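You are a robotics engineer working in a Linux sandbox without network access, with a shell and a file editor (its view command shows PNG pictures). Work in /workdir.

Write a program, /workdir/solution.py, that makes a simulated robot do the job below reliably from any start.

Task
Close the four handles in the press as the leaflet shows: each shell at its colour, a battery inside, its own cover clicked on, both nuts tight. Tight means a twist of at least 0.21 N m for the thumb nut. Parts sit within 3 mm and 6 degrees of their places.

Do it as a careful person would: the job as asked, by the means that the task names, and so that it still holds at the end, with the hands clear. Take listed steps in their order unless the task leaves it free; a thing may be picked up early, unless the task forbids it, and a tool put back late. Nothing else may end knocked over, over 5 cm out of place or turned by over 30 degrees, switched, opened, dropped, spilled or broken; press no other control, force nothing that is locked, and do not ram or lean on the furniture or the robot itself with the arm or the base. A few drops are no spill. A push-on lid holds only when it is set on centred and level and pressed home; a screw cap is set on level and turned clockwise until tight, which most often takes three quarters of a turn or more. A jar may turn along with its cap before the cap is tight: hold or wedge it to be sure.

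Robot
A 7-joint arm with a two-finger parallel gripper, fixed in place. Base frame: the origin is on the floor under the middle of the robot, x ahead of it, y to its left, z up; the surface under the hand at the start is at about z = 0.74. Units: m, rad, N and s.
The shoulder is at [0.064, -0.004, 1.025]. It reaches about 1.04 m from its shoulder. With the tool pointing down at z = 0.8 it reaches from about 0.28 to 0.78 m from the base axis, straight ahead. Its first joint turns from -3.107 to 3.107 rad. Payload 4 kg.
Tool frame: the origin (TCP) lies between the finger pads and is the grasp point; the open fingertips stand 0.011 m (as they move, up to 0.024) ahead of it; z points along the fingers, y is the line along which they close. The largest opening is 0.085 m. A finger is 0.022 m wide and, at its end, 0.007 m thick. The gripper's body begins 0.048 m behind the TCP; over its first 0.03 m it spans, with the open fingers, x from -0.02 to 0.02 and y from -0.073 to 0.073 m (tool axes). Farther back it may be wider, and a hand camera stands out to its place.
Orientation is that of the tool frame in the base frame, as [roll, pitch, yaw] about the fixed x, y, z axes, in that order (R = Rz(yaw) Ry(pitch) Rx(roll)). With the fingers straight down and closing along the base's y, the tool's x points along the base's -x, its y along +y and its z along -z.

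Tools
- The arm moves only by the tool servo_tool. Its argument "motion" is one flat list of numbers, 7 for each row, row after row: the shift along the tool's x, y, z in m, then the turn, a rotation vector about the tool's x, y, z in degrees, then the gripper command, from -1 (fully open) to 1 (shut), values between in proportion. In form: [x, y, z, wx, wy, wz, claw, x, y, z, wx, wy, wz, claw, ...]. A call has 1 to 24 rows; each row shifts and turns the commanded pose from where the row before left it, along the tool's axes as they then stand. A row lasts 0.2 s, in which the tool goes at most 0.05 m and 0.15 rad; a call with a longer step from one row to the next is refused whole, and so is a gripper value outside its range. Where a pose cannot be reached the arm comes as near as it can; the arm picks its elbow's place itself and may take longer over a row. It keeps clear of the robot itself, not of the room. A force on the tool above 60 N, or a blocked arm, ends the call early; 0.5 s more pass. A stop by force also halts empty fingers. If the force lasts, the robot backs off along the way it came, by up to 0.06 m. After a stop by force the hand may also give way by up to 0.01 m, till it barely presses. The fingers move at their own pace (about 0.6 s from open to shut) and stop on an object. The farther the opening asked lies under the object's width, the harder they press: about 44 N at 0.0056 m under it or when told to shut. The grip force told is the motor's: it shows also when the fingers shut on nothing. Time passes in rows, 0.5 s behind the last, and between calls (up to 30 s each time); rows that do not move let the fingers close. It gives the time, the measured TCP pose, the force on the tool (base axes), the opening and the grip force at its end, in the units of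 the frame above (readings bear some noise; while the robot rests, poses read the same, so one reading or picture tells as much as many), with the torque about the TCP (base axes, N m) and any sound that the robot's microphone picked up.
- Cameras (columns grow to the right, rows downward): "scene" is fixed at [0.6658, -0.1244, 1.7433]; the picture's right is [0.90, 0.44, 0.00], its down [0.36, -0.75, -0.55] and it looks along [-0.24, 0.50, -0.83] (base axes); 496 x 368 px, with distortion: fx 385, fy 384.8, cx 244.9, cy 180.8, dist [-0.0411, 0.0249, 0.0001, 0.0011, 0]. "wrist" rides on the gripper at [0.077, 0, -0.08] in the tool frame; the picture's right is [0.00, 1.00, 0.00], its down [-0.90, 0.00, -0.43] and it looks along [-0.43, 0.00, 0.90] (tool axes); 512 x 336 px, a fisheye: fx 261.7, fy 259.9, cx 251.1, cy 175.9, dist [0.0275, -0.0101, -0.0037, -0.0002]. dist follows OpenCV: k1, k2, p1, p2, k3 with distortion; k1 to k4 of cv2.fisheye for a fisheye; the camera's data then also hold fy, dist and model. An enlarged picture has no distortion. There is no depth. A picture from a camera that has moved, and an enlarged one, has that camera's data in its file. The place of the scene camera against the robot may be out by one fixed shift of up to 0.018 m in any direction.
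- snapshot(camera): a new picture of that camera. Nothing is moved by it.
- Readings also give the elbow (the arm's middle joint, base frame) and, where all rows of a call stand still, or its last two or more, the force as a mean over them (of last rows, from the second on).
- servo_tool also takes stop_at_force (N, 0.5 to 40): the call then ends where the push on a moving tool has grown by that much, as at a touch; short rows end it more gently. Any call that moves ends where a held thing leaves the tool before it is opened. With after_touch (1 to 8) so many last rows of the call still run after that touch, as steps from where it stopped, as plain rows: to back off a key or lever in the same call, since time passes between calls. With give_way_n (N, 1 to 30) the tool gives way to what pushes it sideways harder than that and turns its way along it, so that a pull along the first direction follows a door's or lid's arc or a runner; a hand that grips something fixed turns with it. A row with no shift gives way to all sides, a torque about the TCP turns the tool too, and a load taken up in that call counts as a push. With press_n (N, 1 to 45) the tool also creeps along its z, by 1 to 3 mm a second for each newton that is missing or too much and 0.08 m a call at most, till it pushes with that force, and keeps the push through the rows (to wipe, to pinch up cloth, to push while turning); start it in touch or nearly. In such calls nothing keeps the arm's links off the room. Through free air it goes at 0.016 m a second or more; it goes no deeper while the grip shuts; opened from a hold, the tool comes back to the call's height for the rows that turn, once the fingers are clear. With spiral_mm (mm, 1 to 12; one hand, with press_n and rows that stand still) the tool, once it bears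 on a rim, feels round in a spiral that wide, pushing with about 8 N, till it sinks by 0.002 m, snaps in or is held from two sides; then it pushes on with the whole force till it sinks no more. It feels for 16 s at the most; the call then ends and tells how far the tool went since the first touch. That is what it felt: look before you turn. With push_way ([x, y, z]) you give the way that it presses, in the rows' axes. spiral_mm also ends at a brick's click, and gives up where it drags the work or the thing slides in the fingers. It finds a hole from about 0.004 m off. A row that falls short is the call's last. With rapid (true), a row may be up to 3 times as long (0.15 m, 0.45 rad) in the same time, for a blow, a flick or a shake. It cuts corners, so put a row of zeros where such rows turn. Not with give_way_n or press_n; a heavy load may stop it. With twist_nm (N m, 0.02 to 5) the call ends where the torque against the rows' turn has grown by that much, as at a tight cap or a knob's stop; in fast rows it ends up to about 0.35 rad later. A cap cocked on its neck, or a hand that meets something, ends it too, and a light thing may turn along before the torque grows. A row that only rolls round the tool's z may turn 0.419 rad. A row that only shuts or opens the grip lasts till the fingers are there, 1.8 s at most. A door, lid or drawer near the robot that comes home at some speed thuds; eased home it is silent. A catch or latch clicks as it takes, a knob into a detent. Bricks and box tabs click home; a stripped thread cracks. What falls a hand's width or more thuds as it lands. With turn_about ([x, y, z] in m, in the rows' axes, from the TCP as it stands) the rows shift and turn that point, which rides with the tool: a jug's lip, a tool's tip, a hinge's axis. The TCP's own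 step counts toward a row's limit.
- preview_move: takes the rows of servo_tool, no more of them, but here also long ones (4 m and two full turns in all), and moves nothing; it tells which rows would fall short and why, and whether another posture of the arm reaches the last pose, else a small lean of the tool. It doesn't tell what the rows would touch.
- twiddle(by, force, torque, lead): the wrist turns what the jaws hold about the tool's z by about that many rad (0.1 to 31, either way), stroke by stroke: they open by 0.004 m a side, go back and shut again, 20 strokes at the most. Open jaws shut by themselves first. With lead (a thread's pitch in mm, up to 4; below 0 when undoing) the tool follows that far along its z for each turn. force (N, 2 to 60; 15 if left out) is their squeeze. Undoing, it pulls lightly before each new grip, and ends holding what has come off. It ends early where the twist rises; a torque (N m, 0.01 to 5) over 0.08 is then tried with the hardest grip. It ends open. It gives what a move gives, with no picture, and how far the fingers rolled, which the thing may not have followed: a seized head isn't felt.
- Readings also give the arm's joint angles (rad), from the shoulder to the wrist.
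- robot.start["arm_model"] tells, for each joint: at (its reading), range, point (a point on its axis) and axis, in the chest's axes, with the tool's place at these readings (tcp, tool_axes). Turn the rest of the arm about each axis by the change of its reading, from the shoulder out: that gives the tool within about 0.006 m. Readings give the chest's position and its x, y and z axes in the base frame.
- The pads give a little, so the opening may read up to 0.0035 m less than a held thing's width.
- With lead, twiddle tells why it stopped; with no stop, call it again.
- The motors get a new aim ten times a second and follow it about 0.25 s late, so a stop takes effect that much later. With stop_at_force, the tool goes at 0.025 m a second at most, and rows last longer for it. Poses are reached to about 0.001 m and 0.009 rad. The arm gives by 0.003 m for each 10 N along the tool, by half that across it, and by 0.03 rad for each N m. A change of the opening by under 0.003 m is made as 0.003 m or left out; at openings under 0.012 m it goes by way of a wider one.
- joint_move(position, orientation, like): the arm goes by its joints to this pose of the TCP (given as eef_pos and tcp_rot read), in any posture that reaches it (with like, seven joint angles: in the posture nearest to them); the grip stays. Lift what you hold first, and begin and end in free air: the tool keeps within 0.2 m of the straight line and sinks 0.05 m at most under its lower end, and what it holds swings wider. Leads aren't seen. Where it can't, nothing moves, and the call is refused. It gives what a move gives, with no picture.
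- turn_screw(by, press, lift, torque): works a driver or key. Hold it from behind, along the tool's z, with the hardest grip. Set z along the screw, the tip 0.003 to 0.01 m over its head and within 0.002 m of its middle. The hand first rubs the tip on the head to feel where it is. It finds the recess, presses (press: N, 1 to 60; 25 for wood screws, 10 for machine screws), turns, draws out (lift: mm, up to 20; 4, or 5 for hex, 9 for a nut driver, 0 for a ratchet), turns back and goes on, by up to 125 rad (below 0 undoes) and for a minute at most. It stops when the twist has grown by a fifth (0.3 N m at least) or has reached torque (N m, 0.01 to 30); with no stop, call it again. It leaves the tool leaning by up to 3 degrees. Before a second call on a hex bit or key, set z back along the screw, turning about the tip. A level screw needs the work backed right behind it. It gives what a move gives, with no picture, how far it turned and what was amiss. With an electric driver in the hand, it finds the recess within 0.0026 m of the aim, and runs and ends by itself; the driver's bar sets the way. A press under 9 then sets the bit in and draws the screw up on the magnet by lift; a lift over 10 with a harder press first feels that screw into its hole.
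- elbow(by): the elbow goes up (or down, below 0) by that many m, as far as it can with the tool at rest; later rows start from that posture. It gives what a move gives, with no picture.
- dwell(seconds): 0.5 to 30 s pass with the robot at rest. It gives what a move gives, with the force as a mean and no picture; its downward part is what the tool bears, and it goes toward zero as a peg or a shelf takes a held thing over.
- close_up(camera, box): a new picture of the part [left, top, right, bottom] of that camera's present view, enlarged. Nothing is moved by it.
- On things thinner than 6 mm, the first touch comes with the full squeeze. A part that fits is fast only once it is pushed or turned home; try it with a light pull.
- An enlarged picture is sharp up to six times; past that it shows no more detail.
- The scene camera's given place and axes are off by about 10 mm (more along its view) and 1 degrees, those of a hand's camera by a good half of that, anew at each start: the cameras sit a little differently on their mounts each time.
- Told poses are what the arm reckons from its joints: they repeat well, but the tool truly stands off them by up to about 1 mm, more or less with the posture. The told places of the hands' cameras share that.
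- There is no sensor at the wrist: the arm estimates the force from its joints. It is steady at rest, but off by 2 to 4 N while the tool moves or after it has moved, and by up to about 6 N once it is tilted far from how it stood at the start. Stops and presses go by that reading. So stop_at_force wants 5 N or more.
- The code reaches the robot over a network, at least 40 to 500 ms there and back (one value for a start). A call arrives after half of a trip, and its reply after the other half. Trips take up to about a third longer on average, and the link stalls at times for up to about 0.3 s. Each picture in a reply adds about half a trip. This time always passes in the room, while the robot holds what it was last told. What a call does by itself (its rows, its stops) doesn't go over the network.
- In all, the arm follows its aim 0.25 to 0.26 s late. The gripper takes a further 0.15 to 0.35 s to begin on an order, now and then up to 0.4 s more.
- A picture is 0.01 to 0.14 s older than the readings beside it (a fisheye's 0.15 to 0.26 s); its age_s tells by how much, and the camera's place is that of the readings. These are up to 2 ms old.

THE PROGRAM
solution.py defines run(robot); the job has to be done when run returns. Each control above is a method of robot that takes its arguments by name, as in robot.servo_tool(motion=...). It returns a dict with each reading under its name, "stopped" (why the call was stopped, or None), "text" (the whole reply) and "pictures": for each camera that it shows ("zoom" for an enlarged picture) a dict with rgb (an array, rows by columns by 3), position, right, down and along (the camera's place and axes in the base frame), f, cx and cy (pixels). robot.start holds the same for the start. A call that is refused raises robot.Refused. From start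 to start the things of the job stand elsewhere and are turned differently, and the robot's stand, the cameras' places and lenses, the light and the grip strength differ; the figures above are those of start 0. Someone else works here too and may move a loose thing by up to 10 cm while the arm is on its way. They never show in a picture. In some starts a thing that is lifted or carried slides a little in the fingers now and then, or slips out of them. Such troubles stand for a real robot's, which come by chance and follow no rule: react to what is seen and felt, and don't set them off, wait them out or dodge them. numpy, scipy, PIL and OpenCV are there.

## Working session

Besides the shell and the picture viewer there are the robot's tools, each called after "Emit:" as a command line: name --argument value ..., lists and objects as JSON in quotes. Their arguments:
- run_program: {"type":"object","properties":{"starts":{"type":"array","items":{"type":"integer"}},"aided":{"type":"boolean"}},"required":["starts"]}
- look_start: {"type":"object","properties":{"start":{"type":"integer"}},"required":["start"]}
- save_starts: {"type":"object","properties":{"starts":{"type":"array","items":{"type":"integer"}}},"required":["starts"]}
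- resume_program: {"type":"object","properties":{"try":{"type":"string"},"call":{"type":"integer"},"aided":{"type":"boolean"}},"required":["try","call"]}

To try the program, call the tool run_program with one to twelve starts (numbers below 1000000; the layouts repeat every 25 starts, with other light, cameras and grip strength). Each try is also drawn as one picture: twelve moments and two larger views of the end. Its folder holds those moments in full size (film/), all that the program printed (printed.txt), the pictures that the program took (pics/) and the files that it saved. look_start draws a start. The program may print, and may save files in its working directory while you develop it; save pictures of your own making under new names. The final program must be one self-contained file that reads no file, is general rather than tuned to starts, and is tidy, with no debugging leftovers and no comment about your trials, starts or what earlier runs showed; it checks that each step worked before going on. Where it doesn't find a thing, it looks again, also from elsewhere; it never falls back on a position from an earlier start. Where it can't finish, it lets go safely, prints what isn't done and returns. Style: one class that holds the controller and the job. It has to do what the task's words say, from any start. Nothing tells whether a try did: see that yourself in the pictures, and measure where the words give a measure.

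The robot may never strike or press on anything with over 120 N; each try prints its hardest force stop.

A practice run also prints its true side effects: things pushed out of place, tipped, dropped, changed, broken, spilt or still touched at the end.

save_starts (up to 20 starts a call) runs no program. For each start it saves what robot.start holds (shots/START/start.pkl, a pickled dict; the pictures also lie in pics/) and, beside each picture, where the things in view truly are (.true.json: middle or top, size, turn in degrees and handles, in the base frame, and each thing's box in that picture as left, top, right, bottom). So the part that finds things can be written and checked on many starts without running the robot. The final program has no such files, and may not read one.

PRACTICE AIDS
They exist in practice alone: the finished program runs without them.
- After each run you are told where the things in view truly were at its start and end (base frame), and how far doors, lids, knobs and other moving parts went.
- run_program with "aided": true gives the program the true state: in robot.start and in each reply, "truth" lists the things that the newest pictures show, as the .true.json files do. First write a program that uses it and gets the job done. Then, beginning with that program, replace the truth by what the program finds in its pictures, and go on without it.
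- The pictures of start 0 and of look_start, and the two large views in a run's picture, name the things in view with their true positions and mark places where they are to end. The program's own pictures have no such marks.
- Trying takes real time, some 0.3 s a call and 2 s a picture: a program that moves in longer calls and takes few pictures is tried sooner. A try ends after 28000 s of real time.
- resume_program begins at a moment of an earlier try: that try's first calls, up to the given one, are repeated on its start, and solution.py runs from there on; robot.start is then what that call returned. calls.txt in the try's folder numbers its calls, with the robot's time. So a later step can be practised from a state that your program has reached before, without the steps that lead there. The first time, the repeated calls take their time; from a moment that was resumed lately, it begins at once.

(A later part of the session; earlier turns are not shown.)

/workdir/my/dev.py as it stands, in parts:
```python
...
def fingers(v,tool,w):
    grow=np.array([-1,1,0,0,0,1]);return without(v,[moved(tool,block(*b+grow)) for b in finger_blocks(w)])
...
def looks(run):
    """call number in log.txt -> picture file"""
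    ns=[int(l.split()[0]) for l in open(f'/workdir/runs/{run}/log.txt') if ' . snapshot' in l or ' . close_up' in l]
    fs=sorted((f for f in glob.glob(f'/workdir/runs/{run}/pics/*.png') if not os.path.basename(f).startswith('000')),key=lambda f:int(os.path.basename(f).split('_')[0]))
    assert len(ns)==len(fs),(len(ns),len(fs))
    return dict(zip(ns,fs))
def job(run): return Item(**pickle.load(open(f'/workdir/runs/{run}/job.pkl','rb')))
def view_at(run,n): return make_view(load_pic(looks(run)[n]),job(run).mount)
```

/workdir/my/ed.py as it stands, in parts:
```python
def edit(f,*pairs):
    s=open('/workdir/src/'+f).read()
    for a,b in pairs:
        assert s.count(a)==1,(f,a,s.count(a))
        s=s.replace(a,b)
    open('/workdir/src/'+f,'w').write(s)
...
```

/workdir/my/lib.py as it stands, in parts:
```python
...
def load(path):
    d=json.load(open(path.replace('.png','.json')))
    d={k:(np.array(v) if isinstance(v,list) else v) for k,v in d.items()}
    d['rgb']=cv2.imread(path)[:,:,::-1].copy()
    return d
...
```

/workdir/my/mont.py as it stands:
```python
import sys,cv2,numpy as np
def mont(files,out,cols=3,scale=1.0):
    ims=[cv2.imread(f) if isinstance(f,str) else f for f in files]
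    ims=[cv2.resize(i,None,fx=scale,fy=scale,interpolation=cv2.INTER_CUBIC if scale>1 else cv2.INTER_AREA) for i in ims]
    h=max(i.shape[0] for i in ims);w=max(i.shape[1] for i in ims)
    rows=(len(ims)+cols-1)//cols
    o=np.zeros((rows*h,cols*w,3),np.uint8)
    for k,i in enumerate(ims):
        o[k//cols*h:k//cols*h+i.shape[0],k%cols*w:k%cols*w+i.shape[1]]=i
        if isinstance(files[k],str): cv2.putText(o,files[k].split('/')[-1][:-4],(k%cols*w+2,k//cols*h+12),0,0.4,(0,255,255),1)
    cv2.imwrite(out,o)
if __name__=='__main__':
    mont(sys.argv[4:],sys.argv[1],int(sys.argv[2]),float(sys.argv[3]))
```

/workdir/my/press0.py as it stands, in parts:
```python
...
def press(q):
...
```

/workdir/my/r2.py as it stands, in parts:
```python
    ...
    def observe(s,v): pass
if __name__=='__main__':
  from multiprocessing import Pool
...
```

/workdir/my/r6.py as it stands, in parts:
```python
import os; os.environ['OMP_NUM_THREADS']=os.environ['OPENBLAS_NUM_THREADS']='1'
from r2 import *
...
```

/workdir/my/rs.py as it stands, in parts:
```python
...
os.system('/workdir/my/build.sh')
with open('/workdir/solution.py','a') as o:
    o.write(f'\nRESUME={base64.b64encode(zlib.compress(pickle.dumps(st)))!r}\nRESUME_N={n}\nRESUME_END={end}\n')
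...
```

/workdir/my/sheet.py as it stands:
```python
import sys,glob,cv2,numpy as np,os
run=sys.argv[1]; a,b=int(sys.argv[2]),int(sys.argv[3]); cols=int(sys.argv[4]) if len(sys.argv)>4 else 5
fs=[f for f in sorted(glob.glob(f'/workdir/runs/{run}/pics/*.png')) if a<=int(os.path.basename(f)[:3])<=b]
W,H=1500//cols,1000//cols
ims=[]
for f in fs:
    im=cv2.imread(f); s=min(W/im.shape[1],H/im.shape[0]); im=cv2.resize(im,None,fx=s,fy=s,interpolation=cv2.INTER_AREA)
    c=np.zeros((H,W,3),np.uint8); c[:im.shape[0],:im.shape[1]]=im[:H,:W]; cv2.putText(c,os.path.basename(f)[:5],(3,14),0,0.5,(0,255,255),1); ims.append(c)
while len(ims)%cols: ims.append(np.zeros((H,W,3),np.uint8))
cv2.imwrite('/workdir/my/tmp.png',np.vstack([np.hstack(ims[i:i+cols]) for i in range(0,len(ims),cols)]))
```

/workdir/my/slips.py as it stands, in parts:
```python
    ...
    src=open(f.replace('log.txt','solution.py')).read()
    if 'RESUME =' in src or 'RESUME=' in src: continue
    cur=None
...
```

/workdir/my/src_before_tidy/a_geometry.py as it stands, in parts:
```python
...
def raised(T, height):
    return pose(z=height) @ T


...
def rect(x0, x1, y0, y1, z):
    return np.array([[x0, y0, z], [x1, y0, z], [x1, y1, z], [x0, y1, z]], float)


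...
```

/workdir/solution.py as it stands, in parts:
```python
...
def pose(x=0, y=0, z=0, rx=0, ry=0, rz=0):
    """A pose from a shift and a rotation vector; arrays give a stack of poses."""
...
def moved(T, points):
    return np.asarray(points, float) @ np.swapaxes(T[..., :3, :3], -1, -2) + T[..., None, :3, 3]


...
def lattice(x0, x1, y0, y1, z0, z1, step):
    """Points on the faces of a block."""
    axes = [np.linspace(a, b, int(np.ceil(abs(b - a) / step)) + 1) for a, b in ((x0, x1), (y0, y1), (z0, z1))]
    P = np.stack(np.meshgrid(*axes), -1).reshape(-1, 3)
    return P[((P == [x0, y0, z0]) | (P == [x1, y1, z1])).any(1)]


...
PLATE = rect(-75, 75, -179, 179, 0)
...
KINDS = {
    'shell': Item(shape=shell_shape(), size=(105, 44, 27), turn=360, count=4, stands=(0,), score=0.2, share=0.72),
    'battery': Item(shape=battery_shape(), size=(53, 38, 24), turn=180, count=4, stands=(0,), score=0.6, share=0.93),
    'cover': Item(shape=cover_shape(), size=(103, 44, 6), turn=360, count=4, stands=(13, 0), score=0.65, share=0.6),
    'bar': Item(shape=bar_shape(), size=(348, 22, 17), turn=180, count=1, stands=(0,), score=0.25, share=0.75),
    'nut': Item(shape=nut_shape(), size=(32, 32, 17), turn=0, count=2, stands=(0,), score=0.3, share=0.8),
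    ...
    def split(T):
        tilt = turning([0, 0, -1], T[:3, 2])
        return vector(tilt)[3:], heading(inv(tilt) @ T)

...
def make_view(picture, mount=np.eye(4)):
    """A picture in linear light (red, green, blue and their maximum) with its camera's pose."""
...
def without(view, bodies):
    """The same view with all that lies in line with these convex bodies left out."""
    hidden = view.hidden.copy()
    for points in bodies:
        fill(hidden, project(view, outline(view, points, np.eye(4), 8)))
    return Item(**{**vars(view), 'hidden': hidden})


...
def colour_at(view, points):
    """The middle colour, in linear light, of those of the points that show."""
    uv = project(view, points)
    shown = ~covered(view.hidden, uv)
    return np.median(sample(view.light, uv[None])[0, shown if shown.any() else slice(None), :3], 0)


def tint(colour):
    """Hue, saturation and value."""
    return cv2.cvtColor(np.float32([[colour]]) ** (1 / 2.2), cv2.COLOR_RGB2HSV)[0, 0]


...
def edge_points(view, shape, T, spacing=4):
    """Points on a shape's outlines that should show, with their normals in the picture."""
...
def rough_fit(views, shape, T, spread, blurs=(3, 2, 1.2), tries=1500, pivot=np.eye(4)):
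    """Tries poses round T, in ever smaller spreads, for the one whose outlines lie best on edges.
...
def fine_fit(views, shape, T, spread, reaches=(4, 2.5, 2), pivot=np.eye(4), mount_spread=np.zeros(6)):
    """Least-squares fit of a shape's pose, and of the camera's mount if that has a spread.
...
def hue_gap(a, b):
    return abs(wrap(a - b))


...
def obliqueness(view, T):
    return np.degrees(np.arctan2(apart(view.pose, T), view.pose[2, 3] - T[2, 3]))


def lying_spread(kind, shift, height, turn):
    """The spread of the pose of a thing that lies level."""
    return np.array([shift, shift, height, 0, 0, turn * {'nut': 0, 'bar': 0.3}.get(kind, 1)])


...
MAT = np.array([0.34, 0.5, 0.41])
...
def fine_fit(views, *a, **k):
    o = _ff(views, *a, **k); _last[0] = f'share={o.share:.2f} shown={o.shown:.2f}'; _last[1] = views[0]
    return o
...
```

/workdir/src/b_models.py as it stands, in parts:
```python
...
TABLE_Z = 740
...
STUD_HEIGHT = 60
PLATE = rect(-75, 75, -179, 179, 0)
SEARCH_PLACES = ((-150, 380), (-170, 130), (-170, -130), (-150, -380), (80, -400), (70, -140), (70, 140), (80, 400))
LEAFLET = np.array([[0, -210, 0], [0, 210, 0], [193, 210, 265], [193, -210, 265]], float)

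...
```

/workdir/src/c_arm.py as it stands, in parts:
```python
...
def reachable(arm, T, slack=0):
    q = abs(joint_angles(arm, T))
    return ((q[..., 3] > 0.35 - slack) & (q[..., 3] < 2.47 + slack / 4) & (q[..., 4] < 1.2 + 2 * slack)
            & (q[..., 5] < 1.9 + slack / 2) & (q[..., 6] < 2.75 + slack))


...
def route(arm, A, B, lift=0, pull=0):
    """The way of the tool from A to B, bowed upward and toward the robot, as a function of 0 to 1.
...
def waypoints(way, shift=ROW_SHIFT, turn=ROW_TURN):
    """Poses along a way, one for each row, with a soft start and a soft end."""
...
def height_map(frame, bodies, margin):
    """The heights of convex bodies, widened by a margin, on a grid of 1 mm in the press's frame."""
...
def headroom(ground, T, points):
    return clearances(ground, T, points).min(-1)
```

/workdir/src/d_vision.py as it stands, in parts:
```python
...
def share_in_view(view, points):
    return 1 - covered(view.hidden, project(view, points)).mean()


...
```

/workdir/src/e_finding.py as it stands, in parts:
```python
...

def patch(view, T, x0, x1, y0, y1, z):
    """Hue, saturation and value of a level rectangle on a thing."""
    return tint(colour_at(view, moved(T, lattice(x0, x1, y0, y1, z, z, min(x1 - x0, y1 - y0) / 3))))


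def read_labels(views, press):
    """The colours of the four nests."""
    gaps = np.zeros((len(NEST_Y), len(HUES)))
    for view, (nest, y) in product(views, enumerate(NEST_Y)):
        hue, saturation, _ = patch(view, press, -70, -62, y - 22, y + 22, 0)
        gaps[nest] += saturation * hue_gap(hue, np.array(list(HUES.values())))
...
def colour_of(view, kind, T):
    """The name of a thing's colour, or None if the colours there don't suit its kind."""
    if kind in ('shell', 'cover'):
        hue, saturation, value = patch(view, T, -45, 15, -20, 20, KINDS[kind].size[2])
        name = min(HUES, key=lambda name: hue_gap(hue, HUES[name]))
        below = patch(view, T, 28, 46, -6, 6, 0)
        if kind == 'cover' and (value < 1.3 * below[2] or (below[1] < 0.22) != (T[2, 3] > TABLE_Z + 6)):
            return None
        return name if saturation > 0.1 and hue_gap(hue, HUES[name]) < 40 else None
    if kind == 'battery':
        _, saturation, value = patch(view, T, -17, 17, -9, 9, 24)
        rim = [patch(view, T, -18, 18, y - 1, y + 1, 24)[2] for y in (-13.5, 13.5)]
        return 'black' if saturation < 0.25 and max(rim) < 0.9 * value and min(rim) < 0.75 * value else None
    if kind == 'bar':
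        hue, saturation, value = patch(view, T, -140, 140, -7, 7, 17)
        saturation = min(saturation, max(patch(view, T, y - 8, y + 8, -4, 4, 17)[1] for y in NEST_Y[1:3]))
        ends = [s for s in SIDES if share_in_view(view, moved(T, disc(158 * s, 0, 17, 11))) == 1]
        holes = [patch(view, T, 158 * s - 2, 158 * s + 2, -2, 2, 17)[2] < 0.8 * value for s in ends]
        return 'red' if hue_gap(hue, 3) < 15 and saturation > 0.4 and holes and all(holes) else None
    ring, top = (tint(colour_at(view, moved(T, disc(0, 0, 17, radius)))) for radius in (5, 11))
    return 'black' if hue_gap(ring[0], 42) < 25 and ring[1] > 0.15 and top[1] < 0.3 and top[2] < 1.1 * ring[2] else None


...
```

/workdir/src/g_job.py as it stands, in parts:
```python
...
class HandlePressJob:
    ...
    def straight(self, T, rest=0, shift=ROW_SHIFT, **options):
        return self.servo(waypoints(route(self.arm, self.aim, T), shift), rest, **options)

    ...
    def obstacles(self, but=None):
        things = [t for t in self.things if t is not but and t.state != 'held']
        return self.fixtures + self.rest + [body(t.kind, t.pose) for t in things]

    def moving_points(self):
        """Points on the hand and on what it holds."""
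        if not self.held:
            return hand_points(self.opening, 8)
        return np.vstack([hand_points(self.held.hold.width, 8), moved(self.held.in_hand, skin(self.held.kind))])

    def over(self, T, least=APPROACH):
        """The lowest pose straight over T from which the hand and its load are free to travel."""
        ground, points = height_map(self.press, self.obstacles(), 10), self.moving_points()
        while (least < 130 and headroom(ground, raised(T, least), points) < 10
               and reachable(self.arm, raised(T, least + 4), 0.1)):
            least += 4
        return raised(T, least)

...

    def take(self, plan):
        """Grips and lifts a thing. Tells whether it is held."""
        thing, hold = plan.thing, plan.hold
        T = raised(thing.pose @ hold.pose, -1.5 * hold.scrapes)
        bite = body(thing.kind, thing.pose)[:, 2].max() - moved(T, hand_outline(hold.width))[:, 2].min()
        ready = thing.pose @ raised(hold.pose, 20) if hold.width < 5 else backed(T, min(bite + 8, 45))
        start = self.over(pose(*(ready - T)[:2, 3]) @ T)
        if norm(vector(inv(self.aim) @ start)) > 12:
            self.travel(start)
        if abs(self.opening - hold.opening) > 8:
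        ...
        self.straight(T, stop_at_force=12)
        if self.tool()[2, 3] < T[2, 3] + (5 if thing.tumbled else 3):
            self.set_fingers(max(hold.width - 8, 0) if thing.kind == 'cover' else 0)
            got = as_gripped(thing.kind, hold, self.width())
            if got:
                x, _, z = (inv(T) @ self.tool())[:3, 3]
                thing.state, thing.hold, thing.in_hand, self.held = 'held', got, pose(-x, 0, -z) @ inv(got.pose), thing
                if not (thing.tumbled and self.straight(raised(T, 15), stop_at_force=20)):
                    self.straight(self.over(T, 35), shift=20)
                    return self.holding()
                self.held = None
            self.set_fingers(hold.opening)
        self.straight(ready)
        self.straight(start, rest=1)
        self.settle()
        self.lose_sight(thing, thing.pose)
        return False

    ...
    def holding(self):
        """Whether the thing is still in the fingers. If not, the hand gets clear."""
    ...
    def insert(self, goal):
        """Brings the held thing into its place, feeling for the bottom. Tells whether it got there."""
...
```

```bash
cd /workdir/my && cat dev.py | head -30; cat > c1.py <<'EOF'
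import os; os.environ['OMP_NUM_THREADS']=os.environ['OPENBLAS_NUM_THREADS']='1'
from dev import *
import re, json, glob, pickle
from multiprocessing import Pool
cv2.setNumThreads(1)
def pic(f):
    d=json.load(open(f.replace('.png','.json'))); d['rgb']=cv2.imread(f)[:,:,::-1].copy(); return d
def cases():
    seen={}
    for f in sorted(glob.glob('/workdir/runs/*/job.pkl')):
        d=os.path.dirname(f); src=open(d+'/solution.py').read()
        if 'RESUME =' in src or 'RESUME=' in src: continue
        seen[d.split('start')[1]]=d
    return list(seen.values())
def covers(d,job):
    out={}
    for m in re.finditer(r'> take plan\(<(\w+) cover loose \[([^\]]*)\]',open(d+'/log.txt').read()):
        v=[float(x) for x in m.group(2).split()]
        out.setdefault(m.group(1),job.press@pose(v[0],v[1],-1,rz=v[5]))
    if d.endswith('036_start13'):
        for c,(x,y) in dict(pink=(524,97),green=(618,206),yellow=(467,147),blue=(561,256)).items(): out[c]=pose(x,y,job.press[2,3]-1,rz=49)
    return out
def one(d):
    job=Item(**pickle.load(open(d+'/job.pkl','rb'))); R=[]
    if job.press is None: return R
    cs=covers(d,job); shape=KINDS['cover'].shape
    for f in sorted(glob.glob(d+'/pics/*_wrist.png'))[1:14]:
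        v=make_view(pic(f),job.mount); tool=v.told@inv(job.camera); v=fingers(v,tool,85)
        v=without(v,[moved(job.press,PLATE)])
        for c,T in cs.items():
            if obliqueness(v,T)>45 or edge_points(v,shape,T).shown<0.65: continue
            ray=T[:3,3]-v.pose[:3,3]; low=pose(*(ray*13/-ray[2]))@T
            row=[d.split('/')[-1],os.path.basename(f)[:3],c,norm(ray)]
            for H in (T,low):
                st=rough_fit([v],shape,H,lying_spread('cover',2,0,3)+[20,0,0,0,0,0],blurs=(1.2,0.8),tries=400)
                a=fine_fit([v],shape,st,lying_spread('cover',3,0.4,3),reaches=(2.5,2))
                b=fine_fit([v],shape,a.pose,lying_spread('cover',10,15,3),reaches=(3,2.5,2))
                row+=[a.share,b.share,b.pose[2,3]-T[2,3]]
            g=colour_at(v,moved(T,lattice(28,46,-6,6,0,0,4)))
            rgb=v.light[...,:3]**(1/2.2); h,s,_=cv2.split(cv2.cvtColor(rgb,cv2.COLOR_RGB2HSV))
            mat=(hue_gap(h,146)<22)&(abs(s-0.33)<0.1)&(v.hidden==0)
            m=np.median(rgb[mat],0) if mat.mean()>0.02 else MAT
            row+=[tint(g)[1],tint(g*(MAT/m)**2.2)[1],tint(g*(MAT/m)**2.2)[2],tint(g)[0],mat.mean()]
            R.append(row)
    return R
if __name__=='__main__':
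    with Pool(2) as p: R=sum(p.map(one,cases(),1),[])
    pickle.dump(R,open('c1.pkl','wb')); print(len(R))
EOF
time python3 c1.py && python3 - <<'EOF'
import pickle,numpy as np
R=pickle.load(open('/workdir/my/c1.pkl','rb')); A=np.array([r[3:] for r in R],float)
np.set_printoptions(precision=2,suppress=True,linewidth=200)
for n,k in zip('dist shareT shareTfree zT shareL shareLfree zL sat satWB valWB hue mat'.split(),A.T): print(n,np.percentile(k,[0,1,5,25,50,75,95,99,100]))
print('low better',np.mean(A[:,4]>A[:,1]))
for r in R:
    if r[0].endswith('13'): print(r[:3],np.array(r[3:],float))
EOF
```

```text
import sys,time,pickle,json,glob,re
sys.dont_write_bytecode=True
for f in sorted(glob.glob('/workdir/src/*.py')): exec(compile(open(f).read(),f,'exec'))
np.set_printoptions(precision=2,suppress=True,linewidth=190)
def truth(s):
    th={}
    for c in('scene','wrist'):
        for t in json.load(open(f'/workdir/shots/{s%25}/pics/000_{c}.true.json'))['things']: th[(t['name'],tuple(t['centre']))]=t
    o=[]
    for t in th.values():
        k=[k for k in KINDS if k in t['name'].replace('cover rest','')]
        if k: o.append(Item(kind=k[0],name=t['name'],pose=pose(*np.array(t['centre'][:2])*1e3,t['foot_top_z'][0]*1e3,rz=t['yaw'])))
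    return o
def fingers(v,tool,w):
    grow=np.array([-1,1,0,0,0,1]);return without(v,[moved(tool,block(*b+grow)) for b in finger_blocks(w)])
def draw(v,items,scale=2):
    im=cv2.resize(np.ascontiguousarray(v.lens['rgb'][:,:,::-1]),None,fx=scale,fy=scale,interpolation=cv2.INTER_CUBIC)
    h=cv2.resize(v.hidden,None,fx=scale,fy=scale,interpolation=cv2.INTER_NEAREST);im[h>0]=im[h>0]*0.7+np.array([60,0,0])
    for shape,T in items:
        for P,c in shape:
            uv=(project(v,moved(T,outline(v,P,T,3)))+0.5)*scale-0.5
            cv2.polylines(im,[np.int32(uv*16)],True,(0,0,255),1,cv2.LINE_AA,4)
    return im
from mont import mont
import os
def load_pic(f):
    p=json.load(open(f[:-4]+'.json')); p['rgb']=cv2.imread(f)[:,:,::-1].copy(); return p
def looks(run):
    """call number in log.txt -> picture file"""
    ns=[int(l.split()[0]) for l in open(f'/workdir/runs/{run}/log.txt') if ' . snapshot' in l or ' . close_up' in l]
596
dist [174.19 222.77 285.99 336.3  368.85 435.55 496.42 511.08 526.89]
shareT [0.59 0.62 0.66 0.72 0.88 0.94 1.   1.   1.  ]
shareTfree [0.59 0.64 0.67 0.8  0.92 0.99 1.   1.   1.  ]
zT [-20.68 -14.3  -10.93  -8.04  -5.68  -3.3   -1.37  -0.74  -0.09]
shareL [0.54 0.56 0.63 0.79 0.87 0.94 0.98 1.   1.  ]
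shareLfree [0.57 0.63 0.69 0.83 0.92 0.98 1.   1.   1.  ]
zL [-28.76 -26.9  -18.12 -11.16  -8.67  -6.4   -2.22  -1.5   -0.95]
sat [0.   0.01 0.02 0.05 0.09 0.13 0.22 0.25 0.36]
satWB [0.   0.01 0.01 0.04 0.07 0.1  0.16 0.2  0.22]
valWB [0.16 0.17 0.18 0.22 0.24 0.25 0.27 0.29 0.31]
hue [  1.02   3.34  20.6   91.88 194.15 208.82 293.05 352.29 357.6 ]
mat [0.02 0.04 0.29 0.37 0.41 0.43 0.48 0.54 0.56]
low better 0.5167785234899329
['036_start13', '004', 'green'] [485.74   0.66   0.66  -4.12   0.7    0.8  -10.75   0.25   0.1    0.24 192.58   0.38]
['036_start13', '004', 'blue'] [440.94   0.75   0.77  -8.38   0.84   0.82 -11.29   0.36   0.22   0.26 200.34   0.38]
['036_start13', '006', 'pink'] [409.06   0.9    1.    -9.77   1.     1.   -11.5    0.22   0.07   0.18 201.37   0.4 ]
['036_start13', '006', 'green'] [356.57   0.96   0.99  -9.01   0.96   0.97 -10.05   0.23   0.08   0.2  198.81   0.4 ]
['036_start13', '006', 'yellow'] [421.14   0.88   0.98  -9.74   1.     1.   -11.88   0.21   0.06   0.18 204.32   0.4 ]
['036_start13', '006', 'blue'] [370.62   0.85   0.99 -10.25   0.92   0.93 -12.41   0.28   0.14   0.24 206.36   0.4 ]
['036_start13', '011', 'blue'] [290.3    0.64   0.67  -1.81   0.6    0.71 -26.32   0.35   0.21   0.27 199.45   0.27]
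['036_start13', '028', 'pink'] [347.61   0.65   0.65  -3.22   0.58   0.65  -3.84   0.23   0.07   0.24 216.71   0.3 ]
['036_start13', '028', 'yellow'] [313.1    0.77   0.84  -4.95   0.8    0.84  -5.32   0.23   0.07   0.22 209.01   0.3 ]
real	0m19.863s
user	0m36.489s
sys	0m1.281s
```

```bash
cd /workdir/my && cat > c2.py <<'EOF'
from c1 import *
def green(c): return np.log(c[1]+1e-3)-np.log(c[[0,2]]+1e-3).mean()
def one(d):
    job=Item(**pickle.load(open(d+'/job.pkl','rb'))); R=[]
    if job.press is None: return R
    cs=covers(d,job); shape=KINDS['cover'].shape; sh={}
    for m in re.finditer(r'> take plan\(<(\w+) shell loose \[([^\]]*)\]',open(d+'/log.txt').read()):
        v=[float(x) for x in m.group(2).split()]; sh.setdefault(m.group(1),job.press@pose(v[0],v[1],-13.6,rz=v[5]))
    for f in sorted(glob.glob(d+'/pics/*_wrist.png'))[1:9]:
        v=make_view(pic(f),job.mount); tool=v.told@inv(job.camera); v=fingers(v,tool,85)
        v=without(v,[moved(job.press,PLATE)])
        for c,T in cs.items():
            if obliqueness(v,T)>45 or edge_points(v,shape,T).shown<0.65: continue
            g=colour_at(v,moved(T,lattice(28,46,-6,6,0,0,4)))
            R.append((0,green(g),tint(g)[1],d[-12:],c))
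        for y in (-120,0,120):
            T=job.press@pose(-180,y,-13.6)
            if obliqueness(v,T)<45 and share_in_view(v,moved(T,rect(-20,20,-60,60,0)))==1:
                g=colour_at(v,moved(T,lattice(-20,20,-60,60,0,0,4))); R.append((1,green(g),tint(g)[1],d[-12:],''))
    return R
with Pool(2) as p: R=sum(p.map(one,cases(),1),[])
for k in (0,1):
    A=np.array([r[1:3] for r in R if r[0]==k]); print(k,len(A)); print(' green',np.percentile(A[:,0],[0,1,5,25,50,75,95,99,100])); print(' sat',np.percentile(A[:,1],[0,1,5,25,50,75,95,99,100]))
print(sorted([r for r in R if r[0]==0],key=lambda r:-r[1])[:6])
EOF
python3 c2.py
```

```text
0 466
 green [-0.17 -0.14 -0.07 -0.01  0.03  0.07  0.17  0.25  0.33]
 sat [0.   0.01 0.02 0.06 0.09 0.14 0.22 0.26 0.36]
1 240
 green [-0.86 -0.78 -0.04  0.56  0.61  0.64  0.68  0.7   0.71]
 sat [0.17 0.18 0.21 0.29 0.31 0.33 0.39 0.7  0.72]
[(0, np.float32(0.3284583), np.float32(0.15004025), '/018_start75', 'green'), (0, np.float32(0.32141137), np.float32(0.23577222), '030_start132', 'green'), (0, np.float32(0.27377796), np.float32(0.15439169), '030_start136', 'green'), (0, np.float32(0.27279115), np.float32(0.1833268), '024_start106', 'green'), (0, np.float32(0.26273513), np.float32(0.15955216), '030_start125', 'green'), (0, np.float32(0.24951434), np.float32(0.13404234), '030_start133', 'green')]
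```

```bash
cd /workdir && for s in 12 14 15 16 17 18 19 21 22; do echo "-- $s"; my/seq 033_start$s | tr -d '\n' | sed 's/sPsssssZssssZ/|a/g;s/sPssssssZssssZ/|b/g;s/sPsPsPsZsZsZ/[hunt]/g;s/sssssssZ/(c)/g;s/ssTsssZ/t/g' ; echo; done; python3 my/sheet.py 033_start20 178 267 6
```

```text
-- 12
JsPsPsPsPsPsPsPsP|a|assE|b|a|a(c)|asE|a|a|asssss|asssss|asssss|asssssssP(c)ssssZsPssssZssssssPsssssZssstttsPssssZssssssPsssssZssstttsZtsZts
-- 14
JsPsPsPsPsPsPsP|a|bsPsssssZsssss|asssssss[hunt]sPssssZssssss|a|a|a|asPssssZsssss|a|asssss|asssss|bssssss|asssssssP(c)ssssZsPsssssZssstttsPsssssZssstttsZtsZts
-- 15
JsPsPsPsPsPsPsPsPsPsPsP|a|asPssssZssssss|asPssssZssssss|a|asE|asPsssssss[hunt]|asE|a(c)|assssss|asssss|asssss|bsssssssEsP(c)ssssZsPsssssZssstttsPsssssZssstttsZtsZts
-- 16
JsPsPsPsPsPsPsPsP|asPssss[hunt]|a|asEsPssssss[hunt]|b|a(c)|a|a(c)sE|a|assssss|asssss|assssss|asssssssEsP(c)sssssZsPsssssZssstttsPssssZssssssPsssssZssstttsZtsZts
-- 17
JsPsPsPsPsPsPsPsPsPsP|a|a|asPssssZssssss|b|a(c)(c)|a|a(c)sE|b|assssss|asssss|assssss|bsssssssP(c)sssssZsPsssssZssstttsPsssssZssstttsZtsZts
-- 18
JsPsPsPsPsPsPsPsPsPssE|b|bsE|asPssssZssssss|a|a|a|a|a|asssss|asssss|assssss|bsssssssEsPs(c)sssssZsPssssZssssssPsssssZssstttsPssssZssssssPsssssZssstttsZtsZts
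-- 19
JsPsPsPsPsPsPsP|a|asE|asEsPssssZsssss|a|asPssssss[hunt]|a(c)|a|a|asssss|assssss|asssss|bssssssEsP(c)ssssZsPsssssZssstttsPsssssZssstttsZtsZts
-- 21
JsPsPsPsPsPsPsPsPsE|asE|a|asPssssZssssss|b|a|asE|asE|a(c)|assssss|asssss|assssss|bsssssssP(c)ssssZsPsssssZssstttsPssssZssssssPsssssZssstttsZtsZts
-- 22
JsPsPsPsPsPsPsPsPsPsPsE|b|asPssssZssssss|bsPssssZssssss|a|a|a(c)|asPssssZsssss|a(c)|asssss|bsssss|asssss|asssssssP(c)sssssZsPsssssZssstttsPsssssZssstttsZtsZts
```

View /workdir/my/tmp.png

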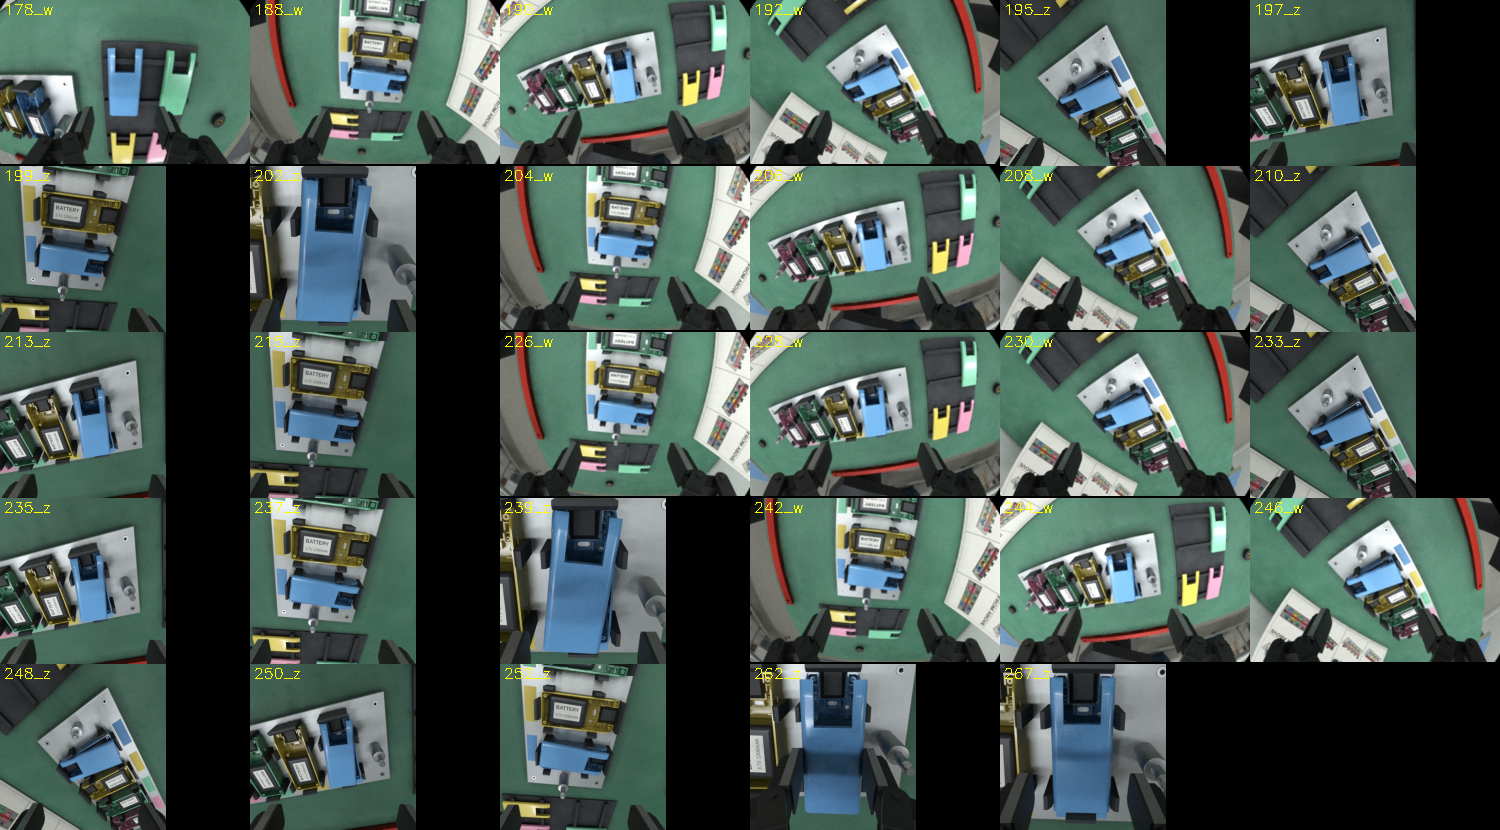

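```bash
cd /workdir && cat > /tmp/e.py <<'EOF'
import sys; sys.path.insert(0,'/workdir/my')
from ed import *
edit('e_finding.py',
("""def patch(view, T, x0, x1, y0, y1, z):
    \"\"\"Hue, saturation and value of a level rectangle on a thing.\"\"\"
    return tint(colour_at(view, moved(T, lattice(x0, x1, y0, y1, z, z, min(x1 - x0, y1 - y0) / 3))))
""","""def patch(view, T, x0, x1, y0, y1, z):
    \"\"\"Hue, saturation and value of a level rectangle on a thing.\"\"\"
    return tint(colour_at(view, moved(T, lattice(x0, x1, y0, y1, z, z, min(x1 - x0, y1 - y0) / 3))))


def is_mat(colour):
    \"\"\"Whether a colour in linear light is as green as the table's mat, under warm or cold light.\"\"\"
    red, green, blue = colour + 0.001
    return green > 1.5 * np.sqrt(red * blue)
"""),
("""        below = patch(view, T, 28, 46, -6, 6, 0)
        if kind == 'cover' and (value < 1.3 * below[2] or (below[1] < 0.22) != (T[2, 3] > TABLE_Z + 6)):
""","""        in_fork = colour_at(view, moved(T, lattice(28, 46, -6, 6, 0, 0, 4)))
        if kind == 'cover' and (value < 1.3 * tint(in_fork)[2] or is_mat(in_fork) == (T[2, 3] > TABLE_Z + 6)):
"""))
edit('b_models.py',
("""PLATE = rect(-75, 75, -179, 179, 0)
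""","""PLATE = rect(-75, 75, -179, 179, 0)
CLEAR_OF_EDGE_X = -130
"""))
edit('g_job.py',
("""    def take(self, plan):
""","""    def lift(self, T):
        \"\"\"Lifts the held thing from T: slantwise away from the table's front edge, as far as there is room.\"\"\"
        ground, points = height_map(self.press, self.obstacles(), 6), self.moving_points()
        for shift in np.arange(CLEAR_OF_EDGE_X - (inv(self.press) @ T)[0, 3], 20, -25):
            end = self.over(pose(*shift * self.press[:2, 0]) @ T, 35)
            poses = waypoints(route(self.arm, self.aim, end), 8)
            if headroom(ground, raised(poses, 2), points).min() > 0 and reachable(self.arm, poses).all():
                break
        else:
            end = self.over(T, 35)
        self.straight(end, shift=20)

    def take(self, plan):
"""),
("""                    self.straight(self.over(T, 35), shift=20)
                    return self.holding()
""","""                    self.lift(T)
                    return self.holding()
"""))
EOF
python3 /tmp/e.py; my/build.sh; awk 'length($0)>120' src/*.py
```

```text
2075 solution.py
```

Emit:
run_program --starts '[23,13,48,38]'

```text
start 23: the program ran to its end; ended at 990 s after 328 calls; force stops 0; side effects: none; picture: runs/037_start23/film.png
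truly, at the start (base frame, m): pink handle shell middle [0.286, 0.578, 0.754], turned 169.0 degrees; battery pack middle [0.107, 0.605, 0.752], turned -123.0 degrees; green handle shell middle [0.196, 0.49, 0.754], turned 40.0 degrees; battery pack middle [0.251, 0.45, 0.752], turned -134.0 degrees; yellow handle shell middle [0.255, 0.723, 0.754], turned 50.0 degrees; battery pack middle [0.421, 0.276, 0.752], turned 45.0 degrees; blue handle shell middle [0.067, 0.5, 0.754], turned -20.0 degrees; battery pack middle [0.308, 0.395, 0.752], turned 142.0 degrees; clamp bar middle [0.282, 0.252, 0.748], turned -43.0 degrees; pink handle cover middle [0.579, 0.031, 0.756], turned 45.0 degrees; green handle cover middle [0.681, 0.132, 0.756], turned 45.0 degrees; yellow handle cover middle [0.525, 0.085, 0.756], turned 45.0 degrees; blue handle cover middle [0.627, 0.186, 0.756], turned 45.0 degrees; thumb nut middle [0.027, 0.708, 0.748], turned 73.0 degrees; thumb nut middle [0.895, 0.236, 0.748], turned -173.0 degrees; cover rest middle [0.604, 0.11, 0.746], turned -45.0 degrees
truly, at the end (base frame, m): pink handle shell middle [0.38, 0.487, 0.767], turned 44.0 degrees; green handle shell middle [0.431, 0.437, 0.767], turned 45.0 degrees; yellow handle shell middle [0.48, 0.388, 0.767], turned 45.0 degrees; blue handle shell middle [0.529, 0.339, 0.767], turned 45.0 degrees; clamp bar middle [0.446, 0.404, 0.796], turned -45.0 degrees; pink handle cover middle [0.379, 0.486, 0.784], turned 46.0 degrees; green handle cover middle [0.43, 0.436, 0.784], turned 45.0 degrees; yellow handle cover middle [0.479, 0.387, 0.784], turned 45.0 degrees; blue handle cover middle [0.528, 0.338, 0.784], turned 45.0 degrees; thumb nut middle [0.334, 0.516, 0.813], turned 35.0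 degrees; thumb nut middle [0.558, 0.292, 0.813], turned -165.0 degrees; cover rest middle [0.604, 0.11, 0.746], turned -45.0 degrees; leaflet middle [0.711, 0.501, 0.873], turned -58.0 degrees
Done: four handles are closed and clamped, and both nuts are tight.

start 13: the program ran to its end; ended at 1120 s after 353 calls; force stops 0; side effects: none; picture: runs/037_start13/film.png
truly, at the start (base frame, m): pink handle shell middle [0.289, 0.641, 0.754], turned 48.0 degrees; battery pack middle [0.133, 0.654, 0.752], turned 143.0 degrees; green handle shell middle [0.148, 0.493, 0.754], turned 173.0 degrees; battery pack middle [0.247, 0.419, 0.752], turned -48.0 degrees; yellow handle shell middle [0.237, 0.805, 0.754], turned -81.0 degrees; battery pack middle [0.299, 0.369, 0.752], turned 36.0 degrees; blue handle shell middle [0.029, 0.599, 0.754], turned 18.0 degrees; battery pack middle [0.398, 0.236, 0.752], turned -160.0 degrees; clamp bar middle [0.246, 0.279, 0.748], turned -47.0 degrees; pink handle cover middle [0.524, 0.097, 0.756], turned 49.0 degrees; green handle cover middle [0.618, 0.206, 0.756], turned 49.0 degrees; yellow handle cover middle [0.467, 0.147, 0.756], turned 49.0 degrees; blue handle cover middle [0.561, 0.256, 0.756], turned 49.0 degrees; thumb nut middle [0.095, 0.778, 0.748], turned 93.0 degrees; thumb nut middle [0.65, 0.056, 0.748], turned -27.0 degrees; cover rest middle [0.543, 0.178, 0.746], turned -41.0 degrees
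truly, at the end (base frame, m): pink handle shell middle [0.345, 0.522, 0.767], turned 45.0 degrees; green handle shell middle [0.394, 0.473, 0.767], turned 45.0 degrees; yellow handle shell middle [0.444, 0.424, 0.767], turned 45.0 degrees; blue handle shell middle [0.494, 0.374, 0.767], turned 45.0 degrees; clamp bar middle [0.412, 0.439, 0.796], turned -45.0 degrees; pink handle cover middle [0.344, 0.522, 0.784], turned 45.0 degrees; green handle cover middle [0.393, 0.472, 0.784], turned 45.0 degrees; yellow handle cover middle [0.443, 0.423, 0.784], turned 45.0 degrees; blue handle cover middle [0.493, 0.374, 0.784], turned 45.0 degrees; thumb nut middle [0.299, 0.551, 0.813], turned 73.0 degrees; thumb nut middle [0.522, 0.328, 0.813], turned -7.0 degrees; cover rest middle [0.543, 0.178, 0.746], turned -41.0 degrees; leaflet middle [0.633, 0.602, 0.873], turned -31.0 degrees
Done: four handles are closed and clamped, and both nuts are tight.

start 48: the program ran to its end; ended at 1135 s after 345 calls; force stops 0; side effects: none; picture: runs/037_start48/film.png
truly, at the start (base frame, m): pink handle shell middle [0.286, 0.578, 0.754], turned 169.0 degrees; battery pack middle [0.107, 0.605, 0.752], turned -123.0 degrees; green handle shell middle [0.196, 0.49, 0.754], turned 40.0 degrees; battery pack middle [0.251, 0.45, 0.752], turned -134.0 degrees; yellow handle shell middle [0.255, 0.723, 0.754], turned 50.0 degrees; battery pack middle [0.421, 0.276, 0.752], turned 45.0 degrees; blue handle shell middle [0.068, 0.5, 0.754], turned -20.0 degrees; battery pack middle [0.308, 0.395, 0.752], turned 142.0 degrees; clamp bar middle [0.282, 0.252, 0.748], turned -43.0 degrees; pink handle cover middle [0.579, 0.031, 0.756], turned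 45.0 degrees; green handle cover middle [0.681, 0.132, 0.756], turned 45.0 degrees; yellow handle cover middle [0.525, 0.084, 0.756], turned 45.0 degrees; blue handle cover middle [0.627, 0.186, 0.756], turned 45.0 degrees; thumb nut middle [0.027, 0.708, 0.748], turned 73.0 degrees; thumb nut middle [0.895, 0.236, 0.748], turned -173.0 degrees; cover rest middle [0.604, 0.109, 0.746], turned -45.0 degrees
truly, at the end (base frame, m): pink handle shell middle [0.381, 0.487, 0.767], turned 45.0 degrees; green handle shell middle [0.429, 0.436, 0.767], turned 45.0 degrees; yellow handle shell middle [0.479, 0.388, 0.767], turned 45.0 degrees; blue handle shell middle [0.53, 0.339, 0.767], turned 45.0 degrees; clamp bar middle [0.447, 0.403, 0.796], turned -45.0 degrees; pink handle cover middle [0.38, 0.486, 0.784], turned 45.0 degrees; green handle cover middle [0.428, 0.436, 0.784], turned 45.0 degrees; yellow handle cover middle [0.478, 0.387, 0.784], turned 45.0 degrees; blue handle cover middle [0.529, 0.338, 0.784], turned 45.0 degrees; thumb nut middle [0.334, 0.515, 0.813], turned 34.0 degrees; thumb nut middle [0.558, 0.292, 0.813], turned -167.0 degrees; cover rest middle [0.604, 0.109, 0.746], turned -45.0 degrees; leaflet middle [0.711, 0.501, 0.873], turned -58.0 degrees
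Done: four handles are closed and clamped, and both nuts are tight.

start 38: the program ran to its end; ended at 1063 s after 348 calls; force stops 0; side effects: none; picture: runs/037_start38/film.png
truly, at the start (base frame, m): pink handle shell middle [0.289, 0.641, 0.754], turned 48.0 degrees; battery pack middle [0.133, 0.654, 0.752], turned 143.0 degrees; green handle shell middle [0.148, 0.493, 0.754], turned 173.0 degrees; battery pack middle [0.247, 0.419, 0.752], turned -48.0 degrees; yellow handle shell middle [0.237, 0.805, 0.754], turned -81.0 degrees; battery pack middle [0.299, 0.369, 0.752], turned 36.0 degrees; blue handle shell middle [0.029, 0.599, 0.754], turned 18.0 degrees; battery pack middle [0.398, 0.236, 0.752], turned -160.0 degrees; clamp bar middle [0.246, 0.279, 0.748], turned -47.0 degrees; pink handle cover middle [0.524, 0.097, 0.756], turned 49.0 degrees; green handle cover middle [0.618, 0.206, 0.756], turned 49.0 degrees; yellow handle cover middle [0.467, 0.147, 0.756], turned 49.0 degrees; blue handle cover middle [0.561, 0.256, 0.756], turned 49.0 degrees; thumb nut middle [0.095, 0.778, 0.748], turned 93.0 degrees; thumb nut middle [0.65, 0.056, 0.748], turned -27.0 degrees
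truly, at the end (base frame, m): pink handle shell middle [0.345, 0.522, 0.767], turned 45.0 degrees; green handle shell middle [0.394, 0.473, 0.767], turned 45.0 degrees; yellow handle shell middle [0.444, 0.423, 0.767], turned 45.0 degrees; blue handle shell middle [0.494, 0.374, 0.767], turned 45.0 degrees; clamp bar middle [0.411, 0.438, 0.796], turned -45.0 degrees; pink handle cover middle [0.344, 0.521, 0.784], turned 45.0 degrees; green handle cover middle [0.394, 0.472, 0.784], turned 45.0 degrees; yellow handle cover middle [0.443, 0.423, 0.784], turned 45.0 degrees; blue handle cover middle [0.494, 0.373, 0.784], turned 45.0 degrees; thumb nut middle [0.299, 0.551, 0.813], turned 82.0 degrees; thumb nut middle [0.522, 0.328, 0.813], turned -14.0 degrees; cover rest middle [0.543, 0.178, 0.746], turned -41.0 degrees; leaflet middle [0.633, 0.602, 0.873], turned -31.0 degrees
Done: four handles are closed and clamped, and both nuts are tight.
```

```bash
cd /workdir && for s in 23 13 48 38; do echo "== $s"; grep -A12 'take plan(<red bar' runs/037_start$s/log.txt | grep -E 'servo|in_hand' | cut -c1-150 | tail -4; grep -E 'left the|EXAMINE close' runs/037_start$s/log.txt | cut -c1-110; done; grep -A32 'take plan(<pink cover' runs/037_start23/log.txt | cut -c1-190
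```

```text
== 23
 224  460.4     . servo 3  [-228.2    9.1   15.4   -0.1    0.1   91.8] w=21.8 F=[ 0.2 -0.5  4.5] q3=-0.10 q56=0.2,0.3 q7=1.37
 225  462.5     . servo 7  [-130.5    8.    50.1   -0.     0.    91.8] w=21.8 F=[-0.3  0.  -2.8] q3=-0.13 q56=0.1,0.6 q7=1.44
 226  465.6     . servo 12  [-4.4  1.  99.8  0.3 -0.1 90. ] w=21.8 F=[-0.2  0.1 -3.8] q3=-0.15 q56=0.1,1.0 q7=1.46
 227  465.6     in_hand True change [-0.   0.   0.   0.   0.   0.1] vs plan [-1.3  0.  -0.1  0.   0.   0.1] share=0.98 shown=0.32 (0.0s)
== 13
 250  570.7     . servo 3  [-233.9    3.3   15.5    0.1    0.    87.9] w=22.0 F=[0.2 1.9 0.7] q3=-0.25 q56=0.4,0.4 q7=0.95
 251  573.1     . servo 8  [-129.5    2.8   50.3    0.2   -0.    87.8] w=22.0 F=[-0.7 -0.2 -4.6] q3=-0.34 q56=0.3,0.7 q7=1.09
 252  576.4     . servo 12  [ -3.6   0.3 100.1   0.2  -0.   89.9] w=22.0 F=[-2.2 -0.4 -3.2] q3=-0.38 q56=0.3,1.1 q7=1.24
 253  576.4     in_hand True change [-0.   0.4  0.   0.1  0.   0. ] vs plan [-0.4  0.4 -0.2  0.1  0.   0. ] share=0.94 shown=0.31 (0.1s)
== 48
 242  552.9     . servo 3  [-227.9    8.5   15.2   -0.1   -0.1   91.6] w=22.1 F=[ 1.   0.1 -0.3] q3=-0.22 q56=0.4,0.4 q7=1.19
 243  555.1     . servo 7  [-130.5    7.9   49.8   -0.    -0.2   91.6] w=22.1 F=[-0.1 -0.6 -3.4] q3=-0.29 q56=0.3,0.7 q7=1.30
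 244  558.4     . servo 12  [-4.6 -0.6 99.   0.1 -0.2 90.2] w=22.1 F=[ 2.3 -1.4 -3.6] q3=-0.31 q56=0.2,1.0 q7=1.37
 245  558.4     in_hand True change [ 0.  -0.4  0.  -0.1  0.   0.2] vs plan [-0.  -0.4  0.2 -0.1  0.   0.2] share=0.90 shown=0.28 (0.1s)
== 38
 244  514.8     . servo 3  [-234.3    2.8   15.2    0.1    0.2   88.1] w=22.1 F=[ 0.1 -0.3  1.4] q3=-0.16 q56=0.3,0.3 q7=1.07
 245  517.2     . servo 8  [-130.3    3.1   49.7    0.2    0.2   88.1] w=22.1 F=[ 0.2  0.4 -2.9] q3=-0.21 q56=0.2,0.7 q7=1.20
 246  520.4     . servo 12  [-4.5  1.1 99.8  0.2  0.3 90.1] w=22.1 F=[-0.2 -1.2 -2.3] q3=-0.24 q56=0.2,1.0 q7=1.31
 247  520.4     in_hand True change [-0.  -0.1  0.   0.4 -0.  -0.1] vs plan [ 0.1 -0.1  0.1  0.4 -0.  -0.1] share=0.92 shown=0.26 (0.1s)
 197  410.5   > take plan(<pink cover loose [-175.4 -357.2   -1.6    0.     0.    -0.1]> hold=[-5.   0.  19.7 -0.   0.   0. ] -2 w=44 open=62 goal=True cost=0.4)
 198  414.8     . servo 4  [-180.7 -356.9   33.2    0.2    0.    -0.1] w=62.0 F=[0.5 0.6 0.5] q3=0.02 q56=-0.0,0.8 q7=0.76
 199  416.1     . servo 2 {'stop_at_force': 12} [-180.1 -357.3   17.5    0.2    0.    -0.1] w=62.0 F=[ 1.5 -0.1  0. ] q3=0.02 q56=-0.0,0.7 q7=0.76
 200  417.9     . servo 3  [-180.1 -357.3   17.8    0.1    0.    -0.1] w=43.7 F=[ 1.5 -0.2  0.1] q3=0.02 q56=-0.0,0.7 q7=0.76
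 201  419.6     . servo 5  [-129.6 -356.7   51.9    0.1    0.    -0.1] w=43.7 F=[ 1.5 -0.4 -0.5] q3=0.03 q56=-0.0,0.9 q7=0.69
 201  419.6   < take True (0.1s)
 201  419.6   > insert [  6.1 105.1  27.2   0.    0.    0. ]
 202  425.1     . servo 24  [ -6.9 101.6  68.5   0.1   0.   -0.1] w=43.7 F=[ 1.  -0.9  0. ] q3=0.05 q56=-0.0,1.0 q7=-0.17
 203  426.4     . servo 3  [  0.3 104.6  66.1   0.1   0.   -0.1] w=43.7 F=[-0.5  0.2 -0.5] q3=0.05 q56=-0.0,1.0 q7=-0.17
 204  426.4     . close_up {'box': [143, 93, 356, 307]}
 204  426.4     in_hand True change [-0.3  0.2 -3.6  0.   0.7  0.1] vs plan [-0.6  0.2 -3.3  0.   0.7  0.1] share=0.91 shown=0.74 (0.3s)
 204  426.4     press_shift [-0.3 -0.3 -0.2  0.   0.   0.1]
 205  428.4     . servo 4  [ -0.2 104.4  61.9  -0.1  -0.7   0.4] w=43.7 F=[ 0.9  0.2 -0.6] q3=0.05 q56=-0.0,0.9 q7=-0.17
 206  429.6     . servo 2 {'stop_at_force': 11} [  0.8 104.6  50.4  -0.   -1.1   0.4] w=43.7 F=[-0.6 -0.5  6.7] q3=0.05 q56=-0.0,0.9 q7=-0.17
 206  429.6   < insert True (0.4s)
 206  429.6   > release [  6.1 105.1  27.2   0.    0.    0. ]
 207  431.6     . servo 3  [  0.7 104.6  50.5  -0.   -1.1   0.4] w=52.6 F=[0.2 0.6 0.7] q3=0.05 q56=-0.0,0.9 q7=-0.17
 208  433.5     . servo 6  [  0.2 104.7  91.4   0.2  -0.5   0.4] w=52.6 F=[ 0.3  0.4 -1.1] q3=0.04 q56=-0.0,1.0 q7=-0.17
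 208  433.5   < release None (0.0s)
 208  433.5   > finish <pink cover loose [  6.1 105.1  27.2   0.    0.    0. ]> namespace(nest=namespace(colour='pink', y=105, shell=array([[  0.7,  -0.7,   0. , 379.4],
       [  0.7,   0.7,   0. , 4 [  6.1 105.1  27.2   0.    0.    0. ]
 208  433.5     > sits <pink cover loose [  6.1 105.1  27.2   0.    0.    0. ]> [  6.1 105.1  27.2   0.    0.    0. ]
 209  433.5         . close_up {'box': [163, 85, 338, 260]}
 209  433.5         press_shift [ 0.  -0.1 -0.2  0.   0.   0. ]
 209  433.5       inspect cover [-0.  -0.1  0.9  0.3 -1.2  0.4] share=0.91 shown=0.87 (0.1s)
 209  433.5     < sits True (0.1s)
 209  433.5     > click [  6.1 105.1  27.2   0.    0.    0. ]
 210  435.6       . servo 3  [ -0.2 104.9  92.3   0.2  -0.4   0.4] w=0.0 F=[ 0.2  0.2 -1.6] q3=0.04 q56=-0.0,1.0 q7=-0.17
 211  436.9       . servo 3  [ -2.6 105.   67.   -0.   -0.    0.4] w=0.0 F=[ 1.1 -0.4  1.6] q3=0.04 q56=-0.0,1.0 q7=-0.17
 212  438.4       . servo 2 {'stop_at_force': 7} [ -2.5 104.9  58.2  -0.    0.1   0.4] w=0.0 F=[ 0.6 -0.3  2.3] q3=0.04 q56=-0.0,1.0 q7=-0.17 stopped=stopped in row 2: the force on the tool 
 213  440.6       . servo 8 {'press_n': 18} [ -1.8 105.1  57.6   0.1  -0.3   0.4] w=0.0 F=[-1.9 -3.8 17.5] q3=0.04 q56=-0.0,0.9 q7=-0.17
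 214  442.9       . servo 8 {'press_n': 30} [ -1.5 104.9  56.2   0.1  -0.3   0.4] w=0.0 F=[-4.  -7.8 30.2] q3=0.04 q56=-0.0,0.9 q7=-0.17 heard=snap
 215  444.9       . servo 7  [ -2.1 105.   99.    0.    0.    0.4] w=0.0 F=[ 1.8 -0.3 -0.9] q3=0.04 q56=-0.0,1.0 q7=-0.17
```

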